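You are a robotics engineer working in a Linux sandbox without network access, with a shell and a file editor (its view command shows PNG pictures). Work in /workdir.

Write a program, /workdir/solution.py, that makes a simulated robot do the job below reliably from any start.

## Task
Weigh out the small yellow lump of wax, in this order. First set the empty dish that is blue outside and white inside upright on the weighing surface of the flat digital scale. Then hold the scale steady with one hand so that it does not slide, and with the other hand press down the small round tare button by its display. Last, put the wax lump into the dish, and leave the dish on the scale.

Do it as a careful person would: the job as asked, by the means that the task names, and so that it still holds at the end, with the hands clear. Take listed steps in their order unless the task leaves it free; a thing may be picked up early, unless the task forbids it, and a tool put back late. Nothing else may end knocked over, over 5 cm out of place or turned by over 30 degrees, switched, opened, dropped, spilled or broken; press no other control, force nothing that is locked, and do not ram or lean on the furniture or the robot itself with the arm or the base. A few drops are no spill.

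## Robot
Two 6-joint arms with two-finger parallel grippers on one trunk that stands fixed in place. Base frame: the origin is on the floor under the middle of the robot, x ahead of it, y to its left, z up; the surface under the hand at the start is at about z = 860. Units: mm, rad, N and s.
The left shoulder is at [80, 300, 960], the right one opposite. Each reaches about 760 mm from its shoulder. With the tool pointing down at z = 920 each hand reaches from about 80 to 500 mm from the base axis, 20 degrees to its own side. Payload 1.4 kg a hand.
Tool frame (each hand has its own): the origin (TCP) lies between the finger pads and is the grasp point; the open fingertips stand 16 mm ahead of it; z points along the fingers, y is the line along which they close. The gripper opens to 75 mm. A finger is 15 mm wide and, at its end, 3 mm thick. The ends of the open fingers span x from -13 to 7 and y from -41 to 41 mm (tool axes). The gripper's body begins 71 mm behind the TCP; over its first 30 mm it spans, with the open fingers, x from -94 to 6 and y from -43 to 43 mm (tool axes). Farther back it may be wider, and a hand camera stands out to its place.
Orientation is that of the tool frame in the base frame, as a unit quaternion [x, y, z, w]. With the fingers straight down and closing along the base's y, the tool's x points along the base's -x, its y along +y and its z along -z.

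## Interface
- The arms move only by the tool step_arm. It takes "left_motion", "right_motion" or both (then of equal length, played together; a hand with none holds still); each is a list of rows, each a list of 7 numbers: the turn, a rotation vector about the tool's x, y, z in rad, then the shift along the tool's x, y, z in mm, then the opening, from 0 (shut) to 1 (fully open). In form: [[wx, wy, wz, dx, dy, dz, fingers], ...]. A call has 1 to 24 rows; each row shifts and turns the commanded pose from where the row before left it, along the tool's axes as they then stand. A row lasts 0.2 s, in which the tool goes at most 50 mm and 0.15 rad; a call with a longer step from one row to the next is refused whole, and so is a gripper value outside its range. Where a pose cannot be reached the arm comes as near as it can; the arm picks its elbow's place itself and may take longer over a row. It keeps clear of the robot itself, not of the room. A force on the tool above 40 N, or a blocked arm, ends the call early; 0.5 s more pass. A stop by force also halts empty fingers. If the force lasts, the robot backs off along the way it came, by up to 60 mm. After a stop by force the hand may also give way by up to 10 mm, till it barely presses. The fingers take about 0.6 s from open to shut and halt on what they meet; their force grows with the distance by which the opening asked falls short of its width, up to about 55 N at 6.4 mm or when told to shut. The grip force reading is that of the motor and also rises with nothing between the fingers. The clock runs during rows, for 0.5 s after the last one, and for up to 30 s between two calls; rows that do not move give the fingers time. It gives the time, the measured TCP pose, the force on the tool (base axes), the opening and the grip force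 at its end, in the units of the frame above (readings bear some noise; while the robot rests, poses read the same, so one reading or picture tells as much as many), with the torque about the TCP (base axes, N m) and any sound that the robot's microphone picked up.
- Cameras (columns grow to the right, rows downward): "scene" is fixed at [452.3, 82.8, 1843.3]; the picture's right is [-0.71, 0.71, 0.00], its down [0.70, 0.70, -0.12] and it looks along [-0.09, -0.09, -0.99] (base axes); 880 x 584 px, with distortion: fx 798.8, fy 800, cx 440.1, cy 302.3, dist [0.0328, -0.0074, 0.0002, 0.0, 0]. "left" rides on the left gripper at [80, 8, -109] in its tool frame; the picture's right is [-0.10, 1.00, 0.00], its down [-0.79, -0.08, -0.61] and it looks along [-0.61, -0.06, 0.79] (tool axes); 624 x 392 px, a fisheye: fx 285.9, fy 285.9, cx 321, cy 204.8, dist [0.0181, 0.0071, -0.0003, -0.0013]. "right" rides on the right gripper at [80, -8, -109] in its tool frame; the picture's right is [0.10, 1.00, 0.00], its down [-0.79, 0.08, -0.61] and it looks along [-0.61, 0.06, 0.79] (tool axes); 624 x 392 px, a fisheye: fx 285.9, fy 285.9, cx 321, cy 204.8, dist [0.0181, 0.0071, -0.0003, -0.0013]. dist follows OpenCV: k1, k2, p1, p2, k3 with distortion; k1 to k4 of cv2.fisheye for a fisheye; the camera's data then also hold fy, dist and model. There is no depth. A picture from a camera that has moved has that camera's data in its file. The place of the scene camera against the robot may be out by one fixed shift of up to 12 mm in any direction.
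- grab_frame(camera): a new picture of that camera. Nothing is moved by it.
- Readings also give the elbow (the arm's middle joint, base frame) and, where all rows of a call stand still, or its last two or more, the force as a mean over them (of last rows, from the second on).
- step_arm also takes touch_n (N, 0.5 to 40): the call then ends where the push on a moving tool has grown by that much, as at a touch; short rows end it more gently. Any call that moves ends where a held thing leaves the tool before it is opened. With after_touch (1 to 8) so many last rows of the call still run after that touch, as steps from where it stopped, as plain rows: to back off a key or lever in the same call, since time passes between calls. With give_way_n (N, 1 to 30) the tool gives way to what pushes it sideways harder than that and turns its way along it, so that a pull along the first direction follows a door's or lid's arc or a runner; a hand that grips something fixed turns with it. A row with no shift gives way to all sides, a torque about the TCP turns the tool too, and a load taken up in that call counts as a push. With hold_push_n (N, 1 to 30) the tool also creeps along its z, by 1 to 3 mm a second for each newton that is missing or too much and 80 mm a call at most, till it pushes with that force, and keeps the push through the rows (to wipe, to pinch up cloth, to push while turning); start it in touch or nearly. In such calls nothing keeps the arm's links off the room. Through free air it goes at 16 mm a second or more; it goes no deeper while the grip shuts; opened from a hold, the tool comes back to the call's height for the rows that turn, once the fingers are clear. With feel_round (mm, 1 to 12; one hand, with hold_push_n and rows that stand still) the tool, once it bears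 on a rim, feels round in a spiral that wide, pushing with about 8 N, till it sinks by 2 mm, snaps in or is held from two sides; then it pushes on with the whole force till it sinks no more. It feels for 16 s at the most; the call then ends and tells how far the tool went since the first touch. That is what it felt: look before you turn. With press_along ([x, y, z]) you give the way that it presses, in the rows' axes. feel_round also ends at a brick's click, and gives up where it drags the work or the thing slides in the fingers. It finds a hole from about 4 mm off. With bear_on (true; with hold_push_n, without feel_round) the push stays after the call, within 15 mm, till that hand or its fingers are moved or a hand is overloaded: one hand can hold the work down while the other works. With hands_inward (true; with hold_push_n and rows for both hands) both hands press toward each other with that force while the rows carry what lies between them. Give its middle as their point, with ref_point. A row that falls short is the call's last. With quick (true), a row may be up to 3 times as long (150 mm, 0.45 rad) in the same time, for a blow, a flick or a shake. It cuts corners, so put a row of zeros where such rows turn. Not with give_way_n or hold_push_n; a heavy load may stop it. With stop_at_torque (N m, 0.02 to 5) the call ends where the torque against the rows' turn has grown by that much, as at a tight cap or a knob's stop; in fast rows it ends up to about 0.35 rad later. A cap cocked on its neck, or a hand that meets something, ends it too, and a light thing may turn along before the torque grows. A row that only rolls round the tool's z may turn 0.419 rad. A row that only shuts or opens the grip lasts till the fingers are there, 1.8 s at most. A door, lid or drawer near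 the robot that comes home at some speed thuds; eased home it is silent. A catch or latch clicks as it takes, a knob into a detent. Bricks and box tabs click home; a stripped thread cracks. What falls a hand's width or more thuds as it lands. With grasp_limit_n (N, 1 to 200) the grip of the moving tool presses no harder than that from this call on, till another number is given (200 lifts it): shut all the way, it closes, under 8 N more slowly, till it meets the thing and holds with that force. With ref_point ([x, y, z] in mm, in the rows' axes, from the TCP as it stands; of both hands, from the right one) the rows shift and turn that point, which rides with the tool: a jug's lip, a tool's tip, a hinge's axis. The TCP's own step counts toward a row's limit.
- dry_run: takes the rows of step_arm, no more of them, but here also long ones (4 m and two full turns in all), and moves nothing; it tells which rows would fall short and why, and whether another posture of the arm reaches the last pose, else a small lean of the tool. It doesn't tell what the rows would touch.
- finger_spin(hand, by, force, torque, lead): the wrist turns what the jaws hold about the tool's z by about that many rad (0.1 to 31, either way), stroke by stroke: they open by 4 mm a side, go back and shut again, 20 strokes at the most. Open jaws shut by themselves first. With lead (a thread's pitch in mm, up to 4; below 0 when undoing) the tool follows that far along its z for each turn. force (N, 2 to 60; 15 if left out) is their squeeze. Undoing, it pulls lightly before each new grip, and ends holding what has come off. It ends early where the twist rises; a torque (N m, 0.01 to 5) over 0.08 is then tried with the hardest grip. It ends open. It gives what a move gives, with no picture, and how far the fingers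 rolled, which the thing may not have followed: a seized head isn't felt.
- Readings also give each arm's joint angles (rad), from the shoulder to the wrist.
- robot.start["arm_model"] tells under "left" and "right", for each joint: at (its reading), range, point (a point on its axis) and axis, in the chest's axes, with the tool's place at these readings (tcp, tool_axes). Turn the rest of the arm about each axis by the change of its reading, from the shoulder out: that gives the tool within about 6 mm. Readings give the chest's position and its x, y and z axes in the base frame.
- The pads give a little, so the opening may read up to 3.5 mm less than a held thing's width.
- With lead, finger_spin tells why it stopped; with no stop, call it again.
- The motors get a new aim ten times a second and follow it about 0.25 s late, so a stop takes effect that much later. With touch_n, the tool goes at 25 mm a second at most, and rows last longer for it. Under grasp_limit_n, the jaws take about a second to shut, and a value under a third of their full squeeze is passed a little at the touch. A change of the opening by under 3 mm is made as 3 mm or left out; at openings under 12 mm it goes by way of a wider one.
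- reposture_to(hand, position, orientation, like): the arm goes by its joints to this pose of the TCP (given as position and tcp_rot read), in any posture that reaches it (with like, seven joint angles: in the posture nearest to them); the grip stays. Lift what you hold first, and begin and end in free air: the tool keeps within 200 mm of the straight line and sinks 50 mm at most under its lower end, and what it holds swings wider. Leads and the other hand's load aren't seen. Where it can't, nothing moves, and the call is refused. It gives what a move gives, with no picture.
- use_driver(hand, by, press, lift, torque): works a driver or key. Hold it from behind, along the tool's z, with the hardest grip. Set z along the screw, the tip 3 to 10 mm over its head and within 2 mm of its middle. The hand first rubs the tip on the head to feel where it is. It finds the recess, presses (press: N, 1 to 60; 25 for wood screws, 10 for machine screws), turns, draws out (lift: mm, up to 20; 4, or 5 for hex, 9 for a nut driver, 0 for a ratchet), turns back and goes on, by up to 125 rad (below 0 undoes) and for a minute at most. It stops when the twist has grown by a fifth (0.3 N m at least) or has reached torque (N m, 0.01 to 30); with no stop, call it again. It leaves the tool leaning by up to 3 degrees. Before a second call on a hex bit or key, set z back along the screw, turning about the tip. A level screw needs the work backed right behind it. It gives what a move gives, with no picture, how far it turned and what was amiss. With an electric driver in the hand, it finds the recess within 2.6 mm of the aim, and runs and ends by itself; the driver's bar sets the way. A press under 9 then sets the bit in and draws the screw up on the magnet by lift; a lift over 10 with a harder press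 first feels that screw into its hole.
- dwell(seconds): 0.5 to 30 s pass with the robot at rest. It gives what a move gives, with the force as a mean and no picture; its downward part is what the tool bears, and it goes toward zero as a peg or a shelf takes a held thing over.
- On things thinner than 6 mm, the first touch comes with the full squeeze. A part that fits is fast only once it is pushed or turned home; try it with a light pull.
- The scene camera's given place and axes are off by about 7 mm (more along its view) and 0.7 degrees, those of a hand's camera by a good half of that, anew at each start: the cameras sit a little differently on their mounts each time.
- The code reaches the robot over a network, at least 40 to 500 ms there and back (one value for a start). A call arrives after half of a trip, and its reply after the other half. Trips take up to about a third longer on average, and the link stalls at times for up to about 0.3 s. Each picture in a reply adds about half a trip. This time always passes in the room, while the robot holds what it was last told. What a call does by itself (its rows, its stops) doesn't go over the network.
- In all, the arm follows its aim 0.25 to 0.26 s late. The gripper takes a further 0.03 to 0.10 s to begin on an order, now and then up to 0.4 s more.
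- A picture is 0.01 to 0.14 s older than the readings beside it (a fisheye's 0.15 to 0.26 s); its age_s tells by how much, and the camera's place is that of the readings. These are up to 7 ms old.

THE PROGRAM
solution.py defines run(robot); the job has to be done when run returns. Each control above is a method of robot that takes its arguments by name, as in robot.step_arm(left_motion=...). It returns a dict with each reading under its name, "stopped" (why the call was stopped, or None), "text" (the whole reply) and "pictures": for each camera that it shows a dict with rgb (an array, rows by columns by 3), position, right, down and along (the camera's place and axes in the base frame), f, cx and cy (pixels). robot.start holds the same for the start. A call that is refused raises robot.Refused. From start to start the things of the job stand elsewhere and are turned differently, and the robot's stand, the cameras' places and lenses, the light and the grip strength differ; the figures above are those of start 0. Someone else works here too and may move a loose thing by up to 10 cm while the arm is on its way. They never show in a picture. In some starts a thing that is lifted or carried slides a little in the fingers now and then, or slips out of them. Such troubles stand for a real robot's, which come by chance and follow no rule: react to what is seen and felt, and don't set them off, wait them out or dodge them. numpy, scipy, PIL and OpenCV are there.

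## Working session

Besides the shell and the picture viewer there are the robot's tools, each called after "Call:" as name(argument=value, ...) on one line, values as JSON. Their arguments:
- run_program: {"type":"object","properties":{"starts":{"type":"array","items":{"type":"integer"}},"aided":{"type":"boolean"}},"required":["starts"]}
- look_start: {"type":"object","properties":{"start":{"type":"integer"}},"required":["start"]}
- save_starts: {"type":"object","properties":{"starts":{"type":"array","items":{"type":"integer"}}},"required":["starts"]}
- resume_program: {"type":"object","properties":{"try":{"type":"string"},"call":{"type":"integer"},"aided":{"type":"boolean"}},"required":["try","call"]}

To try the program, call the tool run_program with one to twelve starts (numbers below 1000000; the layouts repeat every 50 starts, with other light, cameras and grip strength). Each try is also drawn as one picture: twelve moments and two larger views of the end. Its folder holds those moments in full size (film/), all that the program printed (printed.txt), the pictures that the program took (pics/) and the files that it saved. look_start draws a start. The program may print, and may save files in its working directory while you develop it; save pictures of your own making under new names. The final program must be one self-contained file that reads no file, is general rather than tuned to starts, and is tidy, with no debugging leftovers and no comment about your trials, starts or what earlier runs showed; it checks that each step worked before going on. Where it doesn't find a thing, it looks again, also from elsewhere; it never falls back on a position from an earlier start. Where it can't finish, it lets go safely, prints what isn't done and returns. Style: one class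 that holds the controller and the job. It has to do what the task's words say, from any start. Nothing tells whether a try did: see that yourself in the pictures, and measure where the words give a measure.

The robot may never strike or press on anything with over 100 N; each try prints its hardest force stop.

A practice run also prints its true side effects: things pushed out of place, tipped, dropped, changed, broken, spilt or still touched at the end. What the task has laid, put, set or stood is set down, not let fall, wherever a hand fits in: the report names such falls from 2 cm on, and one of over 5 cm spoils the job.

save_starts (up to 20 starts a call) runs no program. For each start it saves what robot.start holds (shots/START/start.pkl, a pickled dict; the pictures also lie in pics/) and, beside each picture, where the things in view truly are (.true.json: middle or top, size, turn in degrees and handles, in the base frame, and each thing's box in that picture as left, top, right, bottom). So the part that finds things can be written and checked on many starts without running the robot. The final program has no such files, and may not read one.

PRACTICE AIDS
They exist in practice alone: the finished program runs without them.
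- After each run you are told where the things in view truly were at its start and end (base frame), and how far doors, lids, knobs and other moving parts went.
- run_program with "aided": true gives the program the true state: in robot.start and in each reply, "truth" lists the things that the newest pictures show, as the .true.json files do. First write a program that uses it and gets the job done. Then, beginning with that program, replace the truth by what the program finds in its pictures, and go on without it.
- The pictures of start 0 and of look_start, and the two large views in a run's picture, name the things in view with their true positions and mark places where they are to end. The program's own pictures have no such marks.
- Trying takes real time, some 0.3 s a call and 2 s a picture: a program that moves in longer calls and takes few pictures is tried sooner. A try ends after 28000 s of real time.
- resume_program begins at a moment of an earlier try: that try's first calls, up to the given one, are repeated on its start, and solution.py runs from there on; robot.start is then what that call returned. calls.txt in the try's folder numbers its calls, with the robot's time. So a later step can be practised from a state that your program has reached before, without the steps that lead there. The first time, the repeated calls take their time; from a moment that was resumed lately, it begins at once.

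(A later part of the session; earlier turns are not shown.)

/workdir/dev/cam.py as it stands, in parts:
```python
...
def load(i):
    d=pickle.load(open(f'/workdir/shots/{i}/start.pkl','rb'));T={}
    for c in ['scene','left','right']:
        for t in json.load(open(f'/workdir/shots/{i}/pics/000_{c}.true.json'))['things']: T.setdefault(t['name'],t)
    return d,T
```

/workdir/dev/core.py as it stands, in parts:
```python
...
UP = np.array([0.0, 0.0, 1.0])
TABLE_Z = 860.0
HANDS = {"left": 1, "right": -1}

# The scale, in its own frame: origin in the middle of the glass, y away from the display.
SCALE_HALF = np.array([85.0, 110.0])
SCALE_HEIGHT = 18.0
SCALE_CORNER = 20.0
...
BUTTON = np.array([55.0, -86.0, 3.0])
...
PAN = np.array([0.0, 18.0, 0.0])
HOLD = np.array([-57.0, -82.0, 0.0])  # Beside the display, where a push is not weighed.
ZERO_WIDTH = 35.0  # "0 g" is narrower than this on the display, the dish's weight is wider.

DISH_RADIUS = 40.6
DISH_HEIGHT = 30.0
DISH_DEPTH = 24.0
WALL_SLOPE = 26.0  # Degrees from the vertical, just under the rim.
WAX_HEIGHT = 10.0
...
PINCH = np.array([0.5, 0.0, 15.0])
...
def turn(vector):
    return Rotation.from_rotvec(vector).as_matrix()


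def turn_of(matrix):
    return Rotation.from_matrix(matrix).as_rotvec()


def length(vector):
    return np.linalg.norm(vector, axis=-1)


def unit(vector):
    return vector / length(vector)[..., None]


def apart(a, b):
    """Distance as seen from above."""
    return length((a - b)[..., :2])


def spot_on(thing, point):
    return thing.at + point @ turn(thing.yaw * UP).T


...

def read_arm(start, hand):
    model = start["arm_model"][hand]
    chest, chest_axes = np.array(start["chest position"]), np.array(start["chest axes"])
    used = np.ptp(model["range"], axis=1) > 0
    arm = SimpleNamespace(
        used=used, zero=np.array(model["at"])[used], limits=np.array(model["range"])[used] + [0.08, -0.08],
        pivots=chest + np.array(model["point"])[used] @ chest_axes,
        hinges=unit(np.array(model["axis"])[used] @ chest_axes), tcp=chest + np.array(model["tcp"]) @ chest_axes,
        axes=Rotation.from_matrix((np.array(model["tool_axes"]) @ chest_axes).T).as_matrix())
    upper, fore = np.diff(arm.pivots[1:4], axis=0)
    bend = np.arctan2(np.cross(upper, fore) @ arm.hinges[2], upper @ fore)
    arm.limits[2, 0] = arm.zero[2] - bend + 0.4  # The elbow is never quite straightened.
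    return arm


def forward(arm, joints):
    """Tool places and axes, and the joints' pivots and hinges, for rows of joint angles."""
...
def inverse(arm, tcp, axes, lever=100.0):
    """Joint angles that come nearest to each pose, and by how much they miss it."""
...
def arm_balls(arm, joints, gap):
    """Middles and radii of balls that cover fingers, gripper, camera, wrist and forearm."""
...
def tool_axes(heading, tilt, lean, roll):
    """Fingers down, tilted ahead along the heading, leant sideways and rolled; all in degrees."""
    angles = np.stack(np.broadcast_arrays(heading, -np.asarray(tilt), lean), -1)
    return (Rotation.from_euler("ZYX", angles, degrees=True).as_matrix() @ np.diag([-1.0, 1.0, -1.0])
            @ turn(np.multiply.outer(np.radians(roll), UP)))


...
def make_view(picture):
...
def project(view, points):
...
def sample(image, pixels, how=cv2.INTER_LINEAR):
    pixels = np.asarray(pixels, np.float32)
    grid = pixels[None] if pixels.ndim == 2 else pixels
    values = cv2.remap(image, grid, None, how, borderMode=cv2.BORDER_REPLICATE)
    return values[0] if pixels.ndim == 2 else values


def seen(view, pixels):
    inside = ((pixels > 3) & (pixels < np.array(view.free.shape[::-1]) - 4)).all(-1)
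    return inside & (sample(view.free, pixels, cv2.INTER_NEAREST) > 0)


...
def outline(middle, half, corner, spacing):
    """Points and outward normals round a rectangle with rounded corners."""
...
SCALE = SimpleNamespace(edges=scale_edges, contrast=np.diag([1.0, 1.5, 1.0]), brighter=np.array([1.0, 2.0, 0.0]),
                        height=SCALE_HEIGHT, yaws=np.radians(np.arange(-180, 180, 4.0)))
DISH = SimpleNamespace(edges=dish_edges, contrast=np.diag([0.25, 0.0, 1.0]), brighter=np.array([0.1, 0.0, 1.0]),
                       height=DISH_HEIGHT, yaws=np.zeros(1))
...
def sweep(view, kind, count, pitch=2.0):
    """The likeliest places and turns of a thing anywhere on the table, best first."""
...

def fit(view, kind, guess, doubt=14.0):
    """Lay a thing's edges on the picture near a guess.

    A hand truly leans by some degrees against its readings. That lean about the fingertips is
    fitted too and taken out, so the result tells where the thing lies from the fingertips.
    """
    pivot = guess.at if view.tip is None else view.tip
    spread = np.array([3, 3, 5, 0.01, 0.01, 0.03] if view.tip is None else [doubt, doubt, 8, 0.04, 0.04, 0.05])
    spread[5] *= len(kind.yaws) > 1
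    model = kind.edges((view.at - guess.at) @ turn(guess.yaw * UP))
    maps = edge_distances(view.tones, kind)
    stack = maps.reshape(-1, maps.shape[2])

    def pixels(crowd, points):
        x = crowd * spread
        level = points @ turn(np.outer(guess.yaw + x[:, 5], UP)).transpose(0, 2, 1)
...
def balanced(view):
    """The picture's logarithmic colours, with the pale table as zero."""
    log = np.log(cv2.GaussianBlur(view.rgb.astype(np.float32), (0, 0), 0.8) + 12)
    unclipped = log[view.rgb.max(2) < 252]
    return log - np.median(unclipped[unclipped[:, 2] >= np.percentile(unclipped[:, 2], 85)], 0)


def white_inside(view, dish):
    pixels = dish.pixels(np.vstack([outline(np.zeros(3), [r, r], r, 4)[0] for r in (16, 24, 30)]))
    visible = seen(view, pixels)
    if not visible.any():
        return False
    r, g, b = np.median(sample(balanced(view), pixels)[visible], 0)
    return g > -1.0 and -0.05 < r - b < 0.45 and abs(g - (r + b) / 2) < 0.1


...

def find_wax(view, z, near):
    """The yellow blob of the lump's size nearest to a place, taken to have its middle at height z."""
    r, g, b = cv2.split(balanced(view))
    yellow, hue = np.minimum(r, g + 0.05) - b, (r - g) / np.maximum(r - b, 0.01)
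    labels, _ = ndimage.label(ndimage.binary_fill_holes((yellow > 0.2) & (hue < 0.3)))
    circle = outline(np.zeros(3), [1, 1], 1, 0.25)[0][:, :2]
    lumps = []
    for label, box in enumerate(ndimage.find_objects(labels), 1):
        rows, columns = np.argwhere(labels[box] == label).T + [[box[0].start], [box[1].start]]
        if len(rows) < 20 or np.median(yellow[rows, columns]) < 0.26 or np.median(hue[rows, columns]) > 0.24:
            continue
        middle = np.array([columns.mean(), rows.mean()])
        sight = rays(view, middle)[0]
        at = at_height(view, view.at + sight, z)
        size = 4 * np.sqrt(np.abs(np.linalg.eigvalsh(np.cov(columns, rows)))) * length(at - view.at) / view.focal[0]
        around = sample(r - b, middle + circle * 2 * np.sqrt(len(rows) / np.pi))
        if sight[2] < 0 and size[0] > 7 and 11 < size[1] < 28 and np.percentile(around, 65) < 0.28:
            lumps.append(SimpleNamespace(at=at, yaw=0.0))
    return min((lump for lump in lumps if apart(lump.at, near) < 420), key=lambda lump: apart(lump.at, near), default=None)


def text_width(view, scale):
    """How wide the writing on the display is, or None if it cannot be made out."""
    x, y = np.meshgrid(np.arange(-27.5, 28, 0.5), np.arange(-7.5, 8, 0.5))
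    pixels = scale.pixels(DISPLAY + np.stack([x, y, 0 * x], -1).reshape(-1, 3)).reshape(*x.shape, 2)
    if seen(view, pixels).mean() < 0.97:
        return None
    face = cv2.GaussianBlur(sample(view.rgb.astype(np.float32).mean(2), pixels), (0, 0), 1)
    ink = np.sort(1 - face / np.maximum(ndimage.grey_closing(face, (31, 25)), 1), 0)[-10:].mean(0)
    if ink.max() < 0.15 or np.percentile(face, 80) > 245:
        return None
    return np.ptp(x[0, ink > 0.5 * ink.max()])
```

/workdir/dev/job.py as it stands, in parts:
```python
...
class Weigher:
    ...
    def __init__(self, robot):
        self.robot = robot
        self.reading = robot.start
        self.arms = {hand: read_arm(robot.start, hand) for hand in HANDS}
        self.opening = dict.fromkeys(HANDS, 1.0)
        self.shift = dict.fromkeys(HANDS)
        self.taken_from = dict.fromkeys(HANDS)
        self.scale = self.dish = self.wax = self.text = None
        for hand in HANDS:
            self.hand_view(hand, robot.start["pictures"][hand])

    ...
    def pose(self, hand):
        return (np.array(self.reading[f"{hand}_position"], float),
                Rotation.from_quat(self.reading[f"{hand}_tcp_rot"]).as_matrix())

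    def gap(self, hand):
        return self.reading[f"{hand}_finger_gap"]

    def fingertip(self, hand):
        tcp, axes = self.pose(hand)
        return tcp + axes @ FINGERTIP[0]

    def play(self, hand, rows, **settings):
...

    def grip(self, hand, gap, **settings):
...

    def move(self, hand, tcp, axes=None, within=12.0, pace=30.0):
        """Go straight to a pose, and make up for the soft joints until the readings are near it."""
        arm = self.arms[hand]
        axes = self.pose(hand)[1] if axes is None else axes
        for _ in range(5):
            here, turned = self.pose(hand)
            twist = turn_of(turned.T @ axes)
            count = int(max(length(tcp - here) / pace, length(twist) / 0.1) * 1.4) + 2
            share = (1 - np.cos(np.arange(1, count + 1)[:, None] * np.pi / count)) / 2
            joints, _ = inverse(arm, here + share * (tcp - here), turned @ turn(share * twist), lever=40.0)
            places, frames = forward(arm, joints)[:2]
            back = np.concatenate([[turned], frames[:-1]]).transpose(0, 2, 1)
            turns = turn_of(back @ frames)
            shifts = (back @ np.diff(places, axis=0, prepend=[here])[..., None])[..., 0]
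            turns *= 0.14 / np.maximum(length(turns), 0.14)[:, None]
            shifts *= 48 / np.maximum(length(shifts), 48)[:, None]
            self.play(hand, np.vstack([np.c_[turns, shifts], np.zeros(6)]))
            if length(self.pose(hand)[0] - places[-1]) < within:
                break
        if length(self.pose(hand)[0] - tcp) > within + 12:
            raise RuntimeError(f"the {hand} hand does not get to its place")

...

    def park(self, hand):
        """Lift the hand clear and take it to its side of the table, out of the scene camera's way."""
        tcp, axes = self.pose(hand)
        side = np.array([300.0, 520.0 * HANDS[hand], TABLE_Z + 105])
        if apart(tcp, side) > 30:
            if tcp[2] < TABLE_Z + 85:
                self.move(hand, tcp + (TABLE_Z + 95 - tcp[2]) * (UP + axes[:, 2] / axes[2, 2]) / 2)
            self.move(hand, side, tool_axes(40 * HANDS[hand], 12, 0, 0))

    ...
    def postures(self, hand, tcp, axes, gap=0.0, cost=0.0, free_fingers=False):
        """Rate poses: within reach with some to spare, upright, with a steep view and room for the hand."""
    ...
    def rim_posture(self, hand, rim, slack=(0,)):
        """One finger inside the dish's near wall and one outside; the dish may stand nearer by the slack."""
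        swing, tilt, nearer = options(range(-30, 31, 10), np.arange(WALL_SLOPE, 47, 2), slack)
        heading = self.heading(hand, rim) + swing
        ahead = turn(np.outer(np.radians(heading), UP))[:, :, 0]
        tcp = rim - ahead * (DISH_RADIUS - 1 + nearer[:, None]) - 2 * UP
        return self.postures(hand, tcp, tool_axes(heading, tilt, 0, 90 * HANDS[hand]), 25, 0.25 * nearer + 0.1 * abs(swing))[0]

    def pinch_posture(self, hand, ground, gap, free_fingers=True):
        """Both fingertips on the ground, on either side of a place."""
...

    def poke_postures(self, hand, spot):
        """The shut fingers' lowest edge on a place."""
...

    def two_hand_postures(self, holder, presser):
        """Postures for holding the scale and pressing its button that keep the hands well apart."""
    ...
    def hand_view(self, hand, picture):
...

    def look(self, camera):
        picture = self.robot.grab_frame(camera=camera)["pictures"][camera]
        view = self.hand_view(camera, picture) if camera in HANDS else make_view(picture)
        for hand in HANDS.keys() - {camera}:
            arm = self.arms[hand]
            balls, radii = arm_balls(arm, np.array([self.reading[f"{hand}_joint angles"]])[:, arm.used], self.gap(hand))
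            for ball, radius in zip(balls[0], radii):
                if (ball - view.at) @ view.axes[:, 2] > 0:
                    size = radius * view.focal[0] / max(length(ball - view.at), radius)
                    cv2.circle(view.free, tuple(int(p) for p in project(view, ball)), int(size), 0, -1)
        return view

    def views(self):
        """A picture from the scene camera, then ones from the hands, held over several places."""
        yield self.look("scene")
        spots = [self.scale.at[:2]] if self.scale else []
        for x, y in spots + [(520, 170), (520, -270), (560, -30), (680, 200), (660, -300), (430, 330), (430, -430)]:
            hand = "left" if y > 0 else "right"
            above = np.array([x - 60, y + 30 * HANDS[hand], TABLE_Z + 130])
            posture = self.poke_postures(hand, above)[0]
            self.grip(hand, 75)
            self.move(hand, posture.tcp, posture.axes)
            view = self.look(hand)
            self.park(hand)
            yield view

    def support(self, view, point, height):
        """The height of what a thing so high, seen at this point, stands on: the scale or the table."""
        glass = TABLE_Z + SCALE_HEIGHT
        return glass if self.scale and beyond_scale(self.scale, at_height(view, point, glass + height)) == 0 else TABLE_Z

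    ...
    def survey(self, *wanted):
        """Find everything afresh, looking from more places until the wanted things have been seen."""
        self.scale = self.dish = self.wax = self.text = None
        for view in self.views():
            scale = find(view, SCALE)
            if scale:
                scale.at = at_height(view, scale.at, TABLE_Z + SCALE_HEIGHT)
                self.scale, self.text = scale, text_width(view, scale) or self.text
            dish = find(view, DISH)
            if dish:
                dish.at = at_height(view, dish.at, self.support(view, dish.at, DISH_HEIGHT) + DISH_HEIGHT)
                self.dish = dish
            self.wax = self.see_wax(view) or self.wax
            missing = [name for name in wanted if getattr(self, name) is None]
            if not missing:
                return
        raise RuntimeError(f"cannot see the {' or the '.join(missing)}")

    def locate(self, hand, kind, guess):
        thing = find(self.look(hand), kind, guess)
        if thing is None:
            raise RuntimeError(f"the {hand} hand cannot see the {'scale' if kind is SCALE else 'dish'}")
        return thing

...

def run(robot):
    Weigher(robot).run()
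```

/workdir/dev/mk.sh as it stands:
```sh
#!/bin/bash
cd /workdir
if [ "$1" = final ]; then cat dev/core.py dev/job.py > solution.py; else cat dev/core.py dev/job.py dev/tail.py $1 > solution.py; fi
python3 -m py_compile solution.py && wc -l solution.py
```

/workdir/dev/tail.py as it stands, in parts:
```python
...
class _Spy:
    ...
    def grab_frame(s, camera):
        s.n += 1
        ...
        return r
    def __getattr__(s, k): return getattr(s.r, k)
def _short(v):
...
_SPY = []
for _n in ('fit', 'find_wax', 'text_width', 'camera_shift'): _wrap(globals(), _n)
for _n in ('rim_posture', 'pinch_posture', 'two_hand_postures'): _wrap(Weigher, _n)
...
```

View /workdir/viz/a.png

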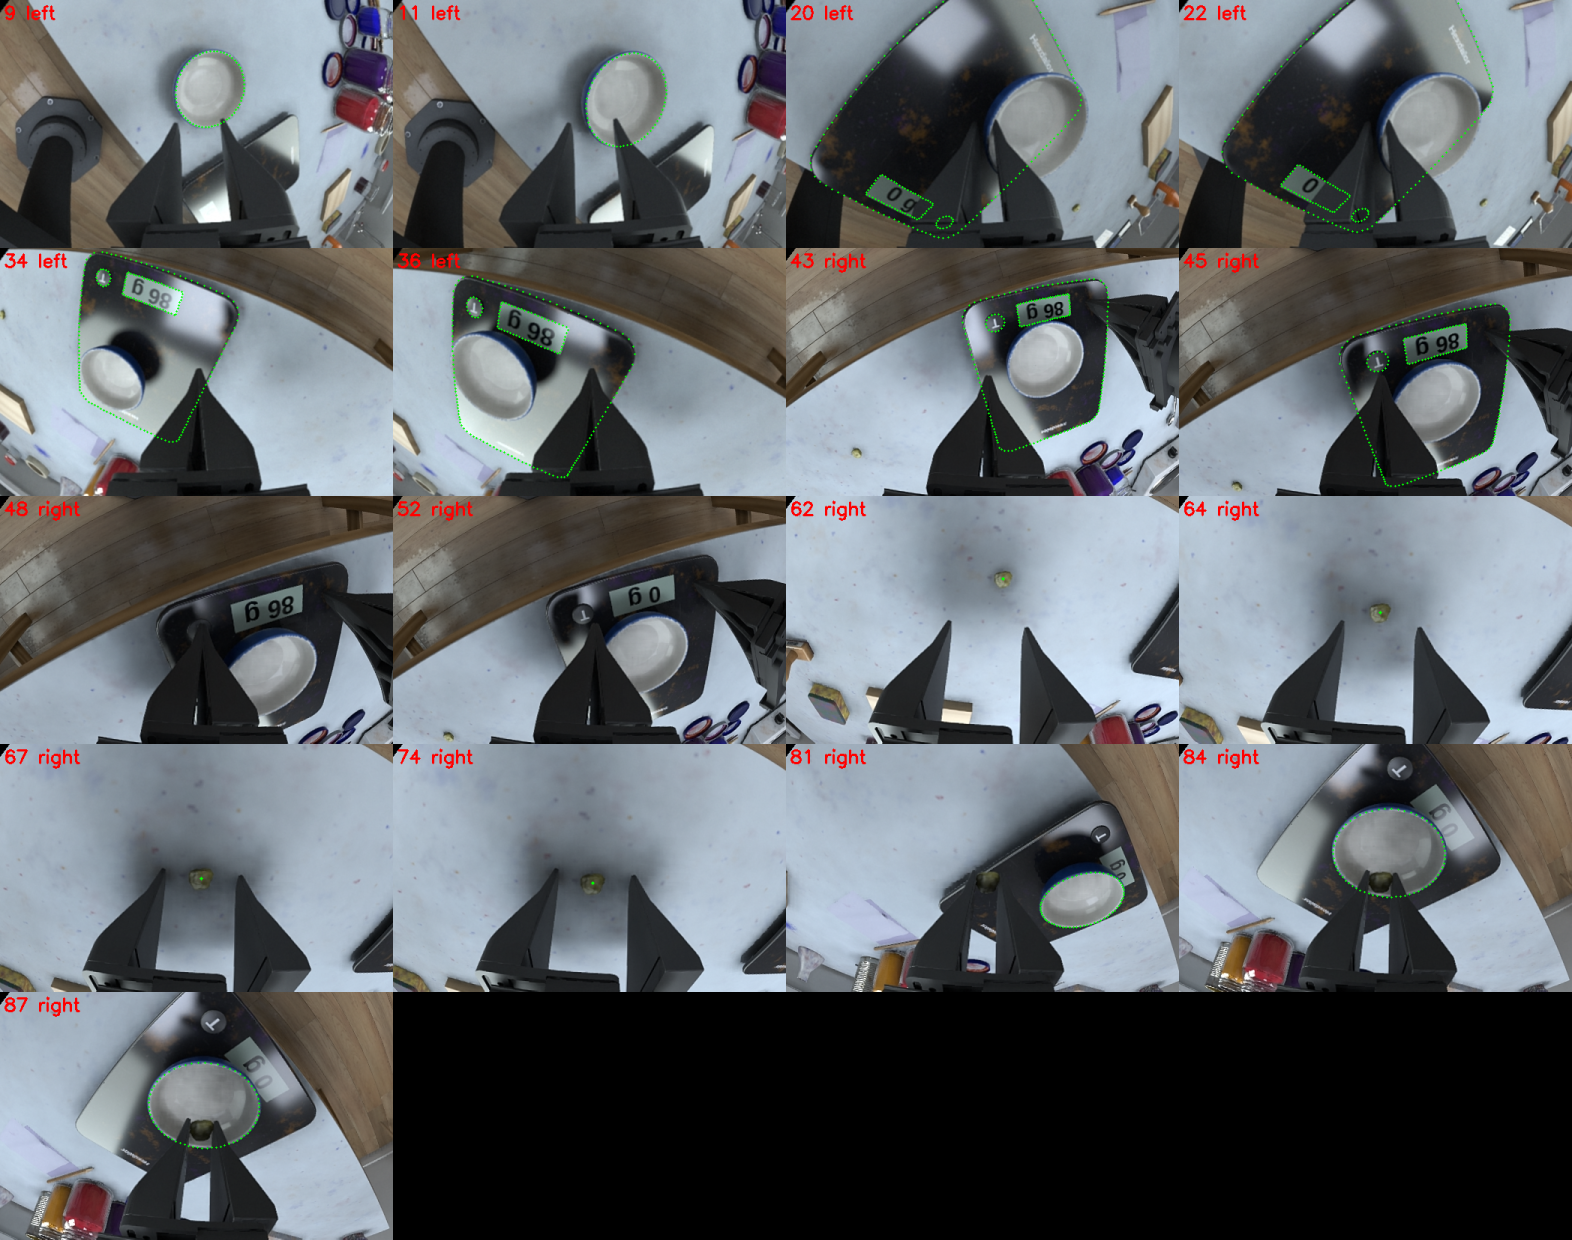

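```bash
cd /workdir; python3 - <<'E'
s=open('dev/core.py').read()
s=s.replace('''HANDS = {"left": 1, "right": -1}
''','''HANDS = {"left": 1, "right": -1}
BACKLASH = np.array([0.0025, 0.008, 0.007, 0.005, 0.004, 0.004])  # How far each joint trails its command.
LOOKOUTS = [(520, 170), (520, -270), (560, -30), (680, 200), (660, -300), (430, 330), (430, -430)]
STEPS = ["set the dish on the scale", "tare the scale while holding it", "put the wax into the dish"]
''')
s=s.replace('''ZERO_WIDTH = 35.0  # "0 g" is narrower than this on the display, the dish's weight is wider.''','''ZERO_WIDTH = (23.0, 35.0)  # The width of "0 g" on the display; the dish's weight has a digit more.''')
s=s.replace("DISH_DEPTH = 24.0","DISH_DEPTH = 22.5")
s=s.replace('''def read_arm(start, hand):''','''def on_pan(dish, scale, within=36.0):
    return apart(dish.at, spot_on(scale, PAN)) < within


def read_arm(start, hand):''')
a=s.index("def white_inside");b=s.index("def find_wax")
s=s[:a]+'''def has_dish_colours(view, dish):
    """White inside, and some blue on the rim or the outer wall."""
    colours = balanced(view)

    def on_rings(*rings):
        pixels = dish.pixels(np.vstack([outline(z * UP, [r, r], r, 3)[0] for r, z in rings]))
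        return sample(colours, pixels)[seen(view, pixels)]

    inside, outside = on_rings((16, 0), (24, 0), (30, 0)), on_rings((41.5, 0), (43, 0), (41, -4), (39, -9))
    if len(inside) < 20 or len(outside) < 20:
        return False
    r, g, b = np.median(inside, 0)
    white = g > -1.0 and -0.03 < r - b < 0.35 and abs(g - (r + b) / 2) < 0.1
    return white and r - b - np.percentile(outside[:, 0] - outside[:, 2], 5) > 0.2


def find(view, kind, guess=None):
    """The scale or the dish: near the guess if it is clearly there, else wherever the picture shows it."""
    def fits(guesses, share):
        things = [fit(view, kind, each) for each in guesses]
        return [thing for thing in things if thing.share > share and (kind is SCALE or has_dish_colours(view, thing))]

    things = fits([guess], 0.55) if guess else []
    if not things or things[0].share < 0.75:
        things += fits(sweep(view, kind, 3), 0.65)
    return max(things, key=lambda thing: thing.mark, default=None)


'''+s[b:]
s=s.replace('''    if ink.max() < 0.15 or np.percentile(face, 80) > 245:
        return None
    return np.ptp(x[0, ink > 0.5 * ink.max()])''','''    width = np.ptp(x[0, ink >= 0.5 * ink.max()])
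    return width if ink.max() > 0.15 and width > ZERO_WIDTH[0] else None''')
s=s.replace("def fit(view, kind, guess, doubt=14.0):","def fit(view, kind, guess):").replace("[doubt, doubt, 8,","[14, 14, 8,")
open('dev/core.py','w').write(s)

s=open('dev/job.py').read()
s=s.replace('''        self.shift = dict.fromkeys(HANDS)
''','''        self.lag = {hand: np.zeros(6) for hand in HANDS}
        self.shift = dict.fromkeys(HANDS)
''')
s=s.replace('''        self.scale = self.dish = self.wax = self.text = None
        for hand in HANDS:
            self.hand_view''','''        self.scale = self.dish = self.wax = self.display = None
        self.pressed = False
        self.press_force = 5
        for hand in HANDS:
            self.hand_view''')
s=s.replace('''    def gap(self, hand):''','''    def joints(self, hand):
        return np.array(self.reading[f"{hand}_joint angles"])[self.arms[hand].used]

    def gap(self, hand):''')
a=s.index("    def move(");b=s.index("    def park(")
s=s[:a]+'''    def trail(self, hand, change):
        """Note how the joints trail their command after turning by that much."""
        self.lag[hand] = np.clip(self.lag[hand] + 6 * change, -BACKLASH, BACKLASH)
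        return self.lag[hand]

    def rows_to(self, hand, tcp, axes, pace):
        """Rows for a straight, eased move, kept within the arm's reach and led by the joints' backlash."""
        arm = self.arms[hand]
        here, turned = self.pose(hand)
        twist = turn_of(turned.T @ axes)
        count = int(max(length(tcp - here) / pace, length(twist) / 0.1) * 1.4) + 2
        share = (1 - np.cos(np.linspace(0, np.pi, count + 1)[:, None])) / 2
        joints, _ = inverse(arm, here + share * (tcp - here), turned @ turn(share * twist), lever=40.0)
        lag = self.lag[hand]
        leads = [self.trail(hand, change) - lag for change in np.diff(joints, axis=0)]
        places, frames = forward(arm, joints[1:] + leads)[:2]
        back = np.concatenate([[turned], frames[:-1]]).transpose(0, 2, 1)
        turns = turn_of(back @ frames)
        shifts = (back @ np.diff(places, axis=0, prepend=[here])[..., None])[..., 0]
        turns *= 0.14 / np.maximum(length(turns), 0.14)[:, None]
        shifts *= 48 / np.maximum(length(shifts), 48)[:, None]
        return np.vstack([np.c_[turns, shifts], np.zeros(6)])

    def move(self, hand, tcp, axes=None, within=12.0, pace=30.0):
        """Go to a pose, and make up for the soft joints until the readings are near it."""
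        axes = self.pose(hand)[1] if axes is None else axes
        for _ in range(4):
            self.play(hand, self.rows_to(hand, tcp, axes, pace))
            if length(self.pose(hand)[0] - tcp) < within:
                return
        if length(self.pose(hand)[0] - tcp) > within + 10:
            raise RuntimeError(f"the {hand} hand does not get to its place")

    def rise(self, hand, height, within=6.0):
        self.move(hand, self.pose(hand)[0] + height * UP, within=within, pace=15.0)

    def bear_down(self, hand, force, expected, **settings):
        """Sink straight down onto what lies about the expected way below, and push on it."""
        (start, axes), joints = self.pose(hand), self.joints(hand)
        self.play(hand, np.zeros((10 + int(expected / 3), 6)), hold_push_n=force,
                  press_along=[float(part) for part in -UP @ axes], **settings)
        self.trail(hand, self.joints(hand) - joints)
        if start[2] - self.pose(hand)[0][2] > expected + 22:
            raise RuntimeError(f"the {hand} hand found nothing under it")

'''+s[b:]
s=s.replace('''        tcp = rim - ahead * (DISH_RADIUS - 1 + nearer[:, None]) - 2 * UP
        return self.postures(hand, tcp, tool_axes(heading, tilt, 0, 90 * HANDS[hand]), 25, 0.25 * nearer + 0.1 * abs(swing))[0]''','''        axes = tool_axes(heading, tilt, 0, 90 * HANDS[hand])
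        tcp = rim - ahead * (DISH_RADIUS + nearer[:, None]) + 4 * axes[:, :, 0] - UP
        return self.postures(hand, tcp, axes, 25, 0.3 * nearer + 0.1 * abs(swing))[0]''')
a=s.index("    def look(");b=s.index("    def support(")
s=s[:a]+'''    def look(self, camera):
        picture = self.robot.grab_frame(camera=camera)["pictures"][camera]
        view = self.hand_view(camera, picture) if camera in HANDS else make_view(picture)
        for hand in HANDS.keys() - {camera}:
            balls, radii = arm_balls(self.arms[hand], self.joints(hand)[None], self.gap(hand))
            for ball, radius in zip(balls[0], radii):
                if (ball - view.at) @ view.axes[:, 2] > 0:
                    size = radius * view.focal[0] / max(length(ball - view.at), radius)
                    cv2.circle(view.free, tuple(int(p) for p in project(view, ball)), int(size), 0, -1)
        return view

    def peek(self, x, y):
        """Hold the nearer hand high over a place for a picture."""
        hand = "left" if y > 0 else "right"
        posture = self.poke_postures(hand, np.array([x - 60, y + 30 * HANDS[hand], TABLE_Z + 130]))[0]
        self.grip(hand, 75)
        self.move(hand, posture.tcp, posture.axes)
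        view = self.look(hand)
        self.park(hand)
        return view

    def views(self):
        yield self.look("scene")
        for place in ([self.scale.at[:2]] if self.scale else []) + LOOKOUTS:
            yield self.peek(*place)

'''+s[b:]
s=s.replace("self.scale = self.dish = self.wax = self.text = None","self.scale = self.dish = self.wax = self.display = None")
s=s.replace("self.scale, self.text = scale, text_width(view, scale) or self.text","self.scale, self.display = scale, text_width(view, scale) or self.display")
a=s.index("    def locate(");b=s.index("def run(robot)")
s=s[:a]+'''    def locate(self, view, kind, guess):
        thing = find(view, kind, guess)
        if thing is None:
            raise RuntimeError(f"the hand cannot see the {'scale' if kind is SCALE else 'dish'}")
        return thing

    def locate_wax(self, view, guess, z):
        wax = find_wax(view, z, guess.at)
        if wax is None or apart(wax.at, guess.at) > 160:
            raise RuntimeError("the hand cannot see the wax")
        return wax

    def locate_scale_with_dish(self, view, guess):
        scale = self.locate(view, SCALE, guess)
        place = (self.dish.at - self.scale.at) @ turn(self.scale.yaw * UP)
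        dish = find(view, DISH, SimpleNamespace(at=spot_on(scale, place), yaw=0.0))
        if apart(scale.at, self.scale.at) > 55 or dish and not on_pan(dish, scale, within=42.0):
            raise RuntimeError("the scale or the dish was moved")
        return scale

    def close_in(self, hand, thing, plan, locate):
        """Hover over a thing and look, then again from lower down; gives the posture for where it is."""
        high, low = 70, 30
        height = high
        for _ in range(4):
            posture = plan(thing)
            self.move(hand, posture.tcp + height * posture.axes[:, 2] / posture.axes[2, 2], posture.axes, within=8.0)
            before, thing = thing, locate(self.look(hand), thing)
            steady = apart(thing.at, before.at) < 30
            if height == low and steady:
                posture.tcp = posture.tcp + thing.at - before.at
                return thing, posture
            if height == low:
                break
            height = low if steady else high
        raise RuntimeError("a thing was moved as the hand came near")

    # Handling

    def take(self, hand, name, force, widths):
        self.grip(hand, 0, grasp_limit_n=force)
        if not widths[0] < self.gap(hand) < widths[1]:
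            self.grip(hand, self.gap(hand) + 20)
            raise RuntimeError(f"the {hand} hand missed the {name}")
        tcp, axes = self.pose(hand)
        self.load[hand] = SimpleNamespace(name=name, thinnest=widths[0], tcp=tcp, axes=axes)

    def holds(self, hand):
        return self.load[hand] and self.gap(hand) > self.load[hand].thinnest

    def carry(self, hand, tcp, axes=None, within=12.0):
        """Go in short stages, which keeps a low load at its height, and make sure that it is still there."""
        here, turned = self.pose(hand)
        twist = np.zeros(3) if axes is None else turn_of(turned.T @ axes)
        shares = np.linspace(0, 1, int(apart(here, tcp) / 70) + 2)[1:]
        for share in shares:
            self.move(hand, here + share * (tcp - here), turned @ turn(share * twist), within if share == 1 else 12.0, 16.0)
            if not self.holds(hand):
                raise RuntimeError(f"the {self.load[hand].name} slipped out of the {hand} hand")

    def set_down(self, hand, drop):
        self.bear_down(hand, 1, drop)
        self.grip(hand, self.gap(hand) + 15)
        self.load[hand] = None

    def withdraw(self):
        """Put back whatever is still held, and take both hands away."""
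        for hand in sorted(HANDS, key=lambda hand: -self.pose(hand)[0][2]):
            if self.holds(hand):
                self.grip(hand, 0)
            if self.holds(hand):
                origin = self.load[hand]
                self.carry(hand, np.r_[origin.tcp[:2], self.pose(hand)[0][2]], origin.axes)
                self.carry(hand, origin.tcp + 15 * UP)
                self.set_down(hand, 15)
            self.load[hand] = None
            self.park(hand)

    # The job

    def place_dish(self):
        def onto_pan(hand, scale):
            return self.rim_posture(hand, spot_on(scale, PAN) + DISH_HEIGHT * UP, slack=(0, 8, 16))

        hand = min(HANDS, key=lambda hand: self.rim_posture(hand, self.dish.at).cost + onto_pan(hand, self.scale).cost)
        self.grip(hand, 28)
        dish, posture = self.close_in(hand, self.dish, lambda dish: self.rim_posture(hand, dish.at),
                                      lambda view, dish: self.locate(view, DISH, dish))
        self.move(hand, posture.tcp - 22 * posture.axes[:, 2], posture.axes, within=3.0)
        self.move(hand, posture.tcp, posture.axes, within=7.0, pace=8.0)
        if length(self.locate(self.look(hand), DISH, dish).at - dish.at) > 10:
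            raise RuntimeError("the dish's wall is not between the fingers")
        self.take(hand, "dish", 25, (1, 18))

        tcp = self.pose(hand)[0] + (TABLE_Z + SCALE_HEIGHT + DISH_HEIGHT + 20 - self.dish.at[2]) * UP
        self.carry(hand, tcp, within=4.0)
        scale = self.scale
        for _ in range(4):
            posture = onto_pan(hand, scale)
            self.carry(hand, np.r_[posture.tcp[:2], tcp[2]], posture.axes)
            before, scale = scale, self.locate(self.look(hand), SCALE, scale)
            if apart(scale.at, before.at) < 8:
                return self.set_down(hand, 20)
        raise RuntimeError("the dish does not come over the weighing surface")

    def poke(self, hand, posture, point, scale, force, **settings):
        """Push the shut fingers on a point of the scale, in the posture planned for it."""
        offset = posture.tcp - spot_on(self.scale, point)

        def plan(scale):
            return SimpleNamespace(tcp=spot_on(scale, point) + offset, axes=posture.axes)

        self.grip(hand, 0, grasp_limit_n=25)
        scale, _ = self.close_in(hand, scale, plan, self.locate_scale_with_dish)
        self.move(hand, plan(scale).tcp + 10 * UP, posture.axes, within=2.5, pace=10.0)
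        self.bear_down(hand, force, 10, **settings)
        return scale

    def tare(self):
        holder, presser = HANDS if spot_on(self.scale, HOLD)[1] > spot_on(self.scale, BUTTON)[1] else reversed(HANDS)
        hold, press = self.two_hand_postures(holder, presser)
        scale = self.poke(holder, hold, HOLD, self.scale, 6, bear_on=True)
        scale.at[2] = self.scale.at[2]
        self.poke(presser, press, BUTTON, scale, self.press_force)
        self.pressed = True
        self.press_force = min(self.press_force + 2, 11)
        self.rise(presser, 30)
        self.robot.dwell(seconds=1.0)

    def take_wax(self, hand):
        ground = self.wax.ground
        self.grip(hand, 50)
        wax, posture = self.close_in(hand, self.wax, lambda wax: self.pinch_posture(hand, np.r_[wax.at[:2], ground], 50),
                                     lambda view, wax: self.locate_wax(view, wax, ground + WAX_HEIGHT / 2))
        self.move(hand, posture.tcp + 18 * UP, posture.axes, within=4.0)
        self.bear_down(hand, 2, 18)
        for _ in range(4):
            wax = self.locate_wax(self.look(hand), wax, self.fingertip(hand)[2] + WAX_HEIGHT / 2)
            tcp, axes = self.pose(hand)
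            off = (wax.at - tcp - axes @ PINCH) * [1, 1, 0]
            if np.all(np.abs(off @ axes)[:2] < [3.5, 5]):
                return self.take(hand, "wax", 8, (5, 24))
            if length(off) > 30:
                break
            self.rise(hand, 8, within=4.0)
            self.move(hand, tcp + off + 8 * UP, axes, within=2.5, pace=10.0)
            self.bear_down(hand, 1, 8)
        raise RuntimeError("the wax is not between the fingers")

    def place_wax(self):
        def into_dish(hand):
            return self.pinch_posture(hand, self.dish.at - DISH_DEPTH * UP, 20, free_fingers=False)

        hand = min(HANDS, key=lambda hand: self.pinch_posture(hand, self.wax.at, 50).cost + into_dish(hand).cost)
        self.take_wax(hand)

        tcp = self.pose(hand)[0] + (TABLE_Z + SCALE_HEIGHT + 18 - self.wax.ground) * UP
        self.carry(hand, tcp, within=4.0)
        posture = into_dish(hand)
        way = (posture.tcp - tcp) * [1, 1, 0]
        tcp = tcp + unit(way) * max(length(way) - 95, 0)
        self.carry(hand, tcp, posture.axes)
        self.carry(hand, tcp + DISH_HEIGHT * UP, posture.axes, within=6.0)
        dish = self.dish
        for looks in range(4):
            view = self.look(hand)
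            before, dish = dish, self.locate(view, DISH, dish)
            scale = find(view, SCALE, self.scale)
            if scale and not on_pan(dish, scale, within=42.0):
                raise RuntimeError("the dish was moved")
            posture.tcp = posture.tcp + dish.at - before.at
            if looks and apart(dish.at, before.at) < 10:
                self.carry(hand, posture.tcp + 13 * UP, posture.axes, within=4.0)
                return self.set_down(hand, 13)
            self.carry(hand, posture.tcp + (DISH_DEPTH + 16) * UP, posture.axes, within=6.0)
        raise RuntimeError("the wax does not come over the dish")

    def steps_done(self):
        """How many of the steps hold, as the cameras show it now."""
        self.survey("scale", "dish", *(("display", "wax") if self.pressed else ()))
        filled = self.pressed and self.wax.in_dish
        if not on_pan(self.dish, self.scale, within=55.0 if filled else 36.0):
            self.pressed = filled
            return 0
        if filled:
            return 3
        return 2 if self.pressed and self.display < ZERO_WIDTH[1] else 1

    def run(self):
        done, troubles = 0, 0
        for rounds_left in reversed(range(16)):
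            try:
                self.withdraw()
                for hand in HANDS:
                    if self.shift[hand] is None:
                        self.peek(560, 250 * HANDS[hand])
                done = self.steps_done()
                if done == len(STEPS) or troubles > 6 or not rounds_left:
                    break
                (self.place_dish, self.tare, self.place_wax)[done]()
            except (RuntimeError, self.robot.Refused) as trouble:
                print(f"Trouble: {trouble}.")
                troubles += 1
                if troubles > 8:
                    break
        print("Not done: " + "; ".join(STEPS[done:]) + "." if STEPS[done:] else "The wax is weighed out.")


'''+s[b:]
s=s.replace("self.taken_from = dict.fromkeys(HANDS)","self.load = dict.fromkeys(HANDS)")
open('dev/job.py','w').write(s)
s=open('dev/tail.py').read()
s=s.replace("    def __getattr__(s, k)","    def dwell(s, **k):\n        s.n += 1; return s.r.dwell(**k)\n    def __getattr__(s, k)")
s=s.replace("'text_width', 'camera_shift')","'text_width', 'camera_shift', 'has_dish_colours')")
open('dev/tail.py','w').write(s)
E
dev/mk.sh; cat > dev/t12.py <<'E'
import sys,time,pickle,json,glob;sys.path.insert(0,'dev')
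from core import *
from cam import load
np.set_printoptions(precision=2,suppress=True,linewidth=200)
def st(v,dish):
    colours=balanced(v)
    def on_rings(*rings):
        pixels = dish.pixels(np.vstack([outline(z * UP, [r, r], r, 3)[0] for r, z in rings]))
        return sample(colours, pixels)[seen(v, pixels)]
    inside, outside = on_rings((16, 0), (24, 0), (30, 0)), on_rings((41.5, 0), (43, 0), (41, -4), (39, -9))
    r,g,b=np.median(inside,0);return [dish.share,g,r-b,g-(r+b)/2,r-b-np.percentile(outside[:,0]-outside[:,2],5)]
G=[]
for i in range(30):
    d,T=load(i);v=make_view(d['pictures']['scene'])
    for k,g in enumerate(sweep(v,DISH,3)):
        f=fit(v,DISH,g)
        if k==0: G.append(st(v,f))
        elif f.share>.5 and st(v,f)[1]>-1 and abs(st(v,f)[2]-.15)<.3: print(i,f.at,np.array(st(v,f)))
print(np.sort(G,0)[[0,1,2,15,-2,-1]])
for f in sorted(glob.glob('runs/008_start0/pics/*scene.json')):
    p=json.load(open(f));p['rgb']=cv2.imread(f[:-4]+'png')[...,::-1];v=make_view(p);print(np.array(st(v,fit(v,DISH,sweep(v,DISH,1)[0]))))
E
python3 dev/t12.py
```

```text
991 solution.py
5 [690.47  74.3  887.88] [ 0.69 -0.06 -0.02 -0.01  0.13]
[[ 0.72 -0.35  0.07 -0.    0.22]
 [ 0.8  -0.33  0.08 -0.    0.22]
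 [ 0.81 -0.25  0.08 -0.    0.23]
 [ 1.   -0.08  0.11  0.    0.29]
 [ 1.   -0.01  0.14  0.01  0.48]
 [ 1.   -0.01  0.15  0.01  1.13]]
[ 1.   -0.12  0.13  0.01  0.22]
[ 1.   -0.04  0.13  0.01  0.22]
[ 1.   -0.03  0.12  0.01  0.4 ]
[ 0.83 -0.05  0.13  0.01  0.29]
[ 0.91 -0.09  0.13  0.01  0.3 ]
```

```bash
cd /workdir; ls; ls dev runs; cat dev/mk.sh; wc -l dev/core.py dev/job.py dev/tail.py
```

```text
__pycache__
dev
pics
runs
shots
solution.py
start0
viz
dev:
cam.py
core.py
exp1_body.py
exp2.py
exp3.py
exp4.py
exp5.py
exp_head.py
exp_pre.py
job.py
kin.py
mk.sh
mont.py
ov.py
show.py
summ.py
t1.py
t10.py
t11.py
t12.py
t2.py
t3.py
t4.py
t5.py
t6.py
t7.py
t8.py
t9.py
tail.py
v0.py
v1.py

runs:
003_start5
004_start3
005_start13
005_start19
005_start20
005_start8
006_start8
007_start8
008_start0
#!/bin/bash
cd /workdir
if [ "$1" = final ]; then cat dev/core.py dev/job.py > solution.py; else cat dev/core.py dev/job.py dev/tail.py $1 > solution.py; fi
python3 -m py_compile solution.py && wc -l solution.py
  468 dev/core.py
  452 dev/job.py
   71 dev/tail.py
  991 total
```

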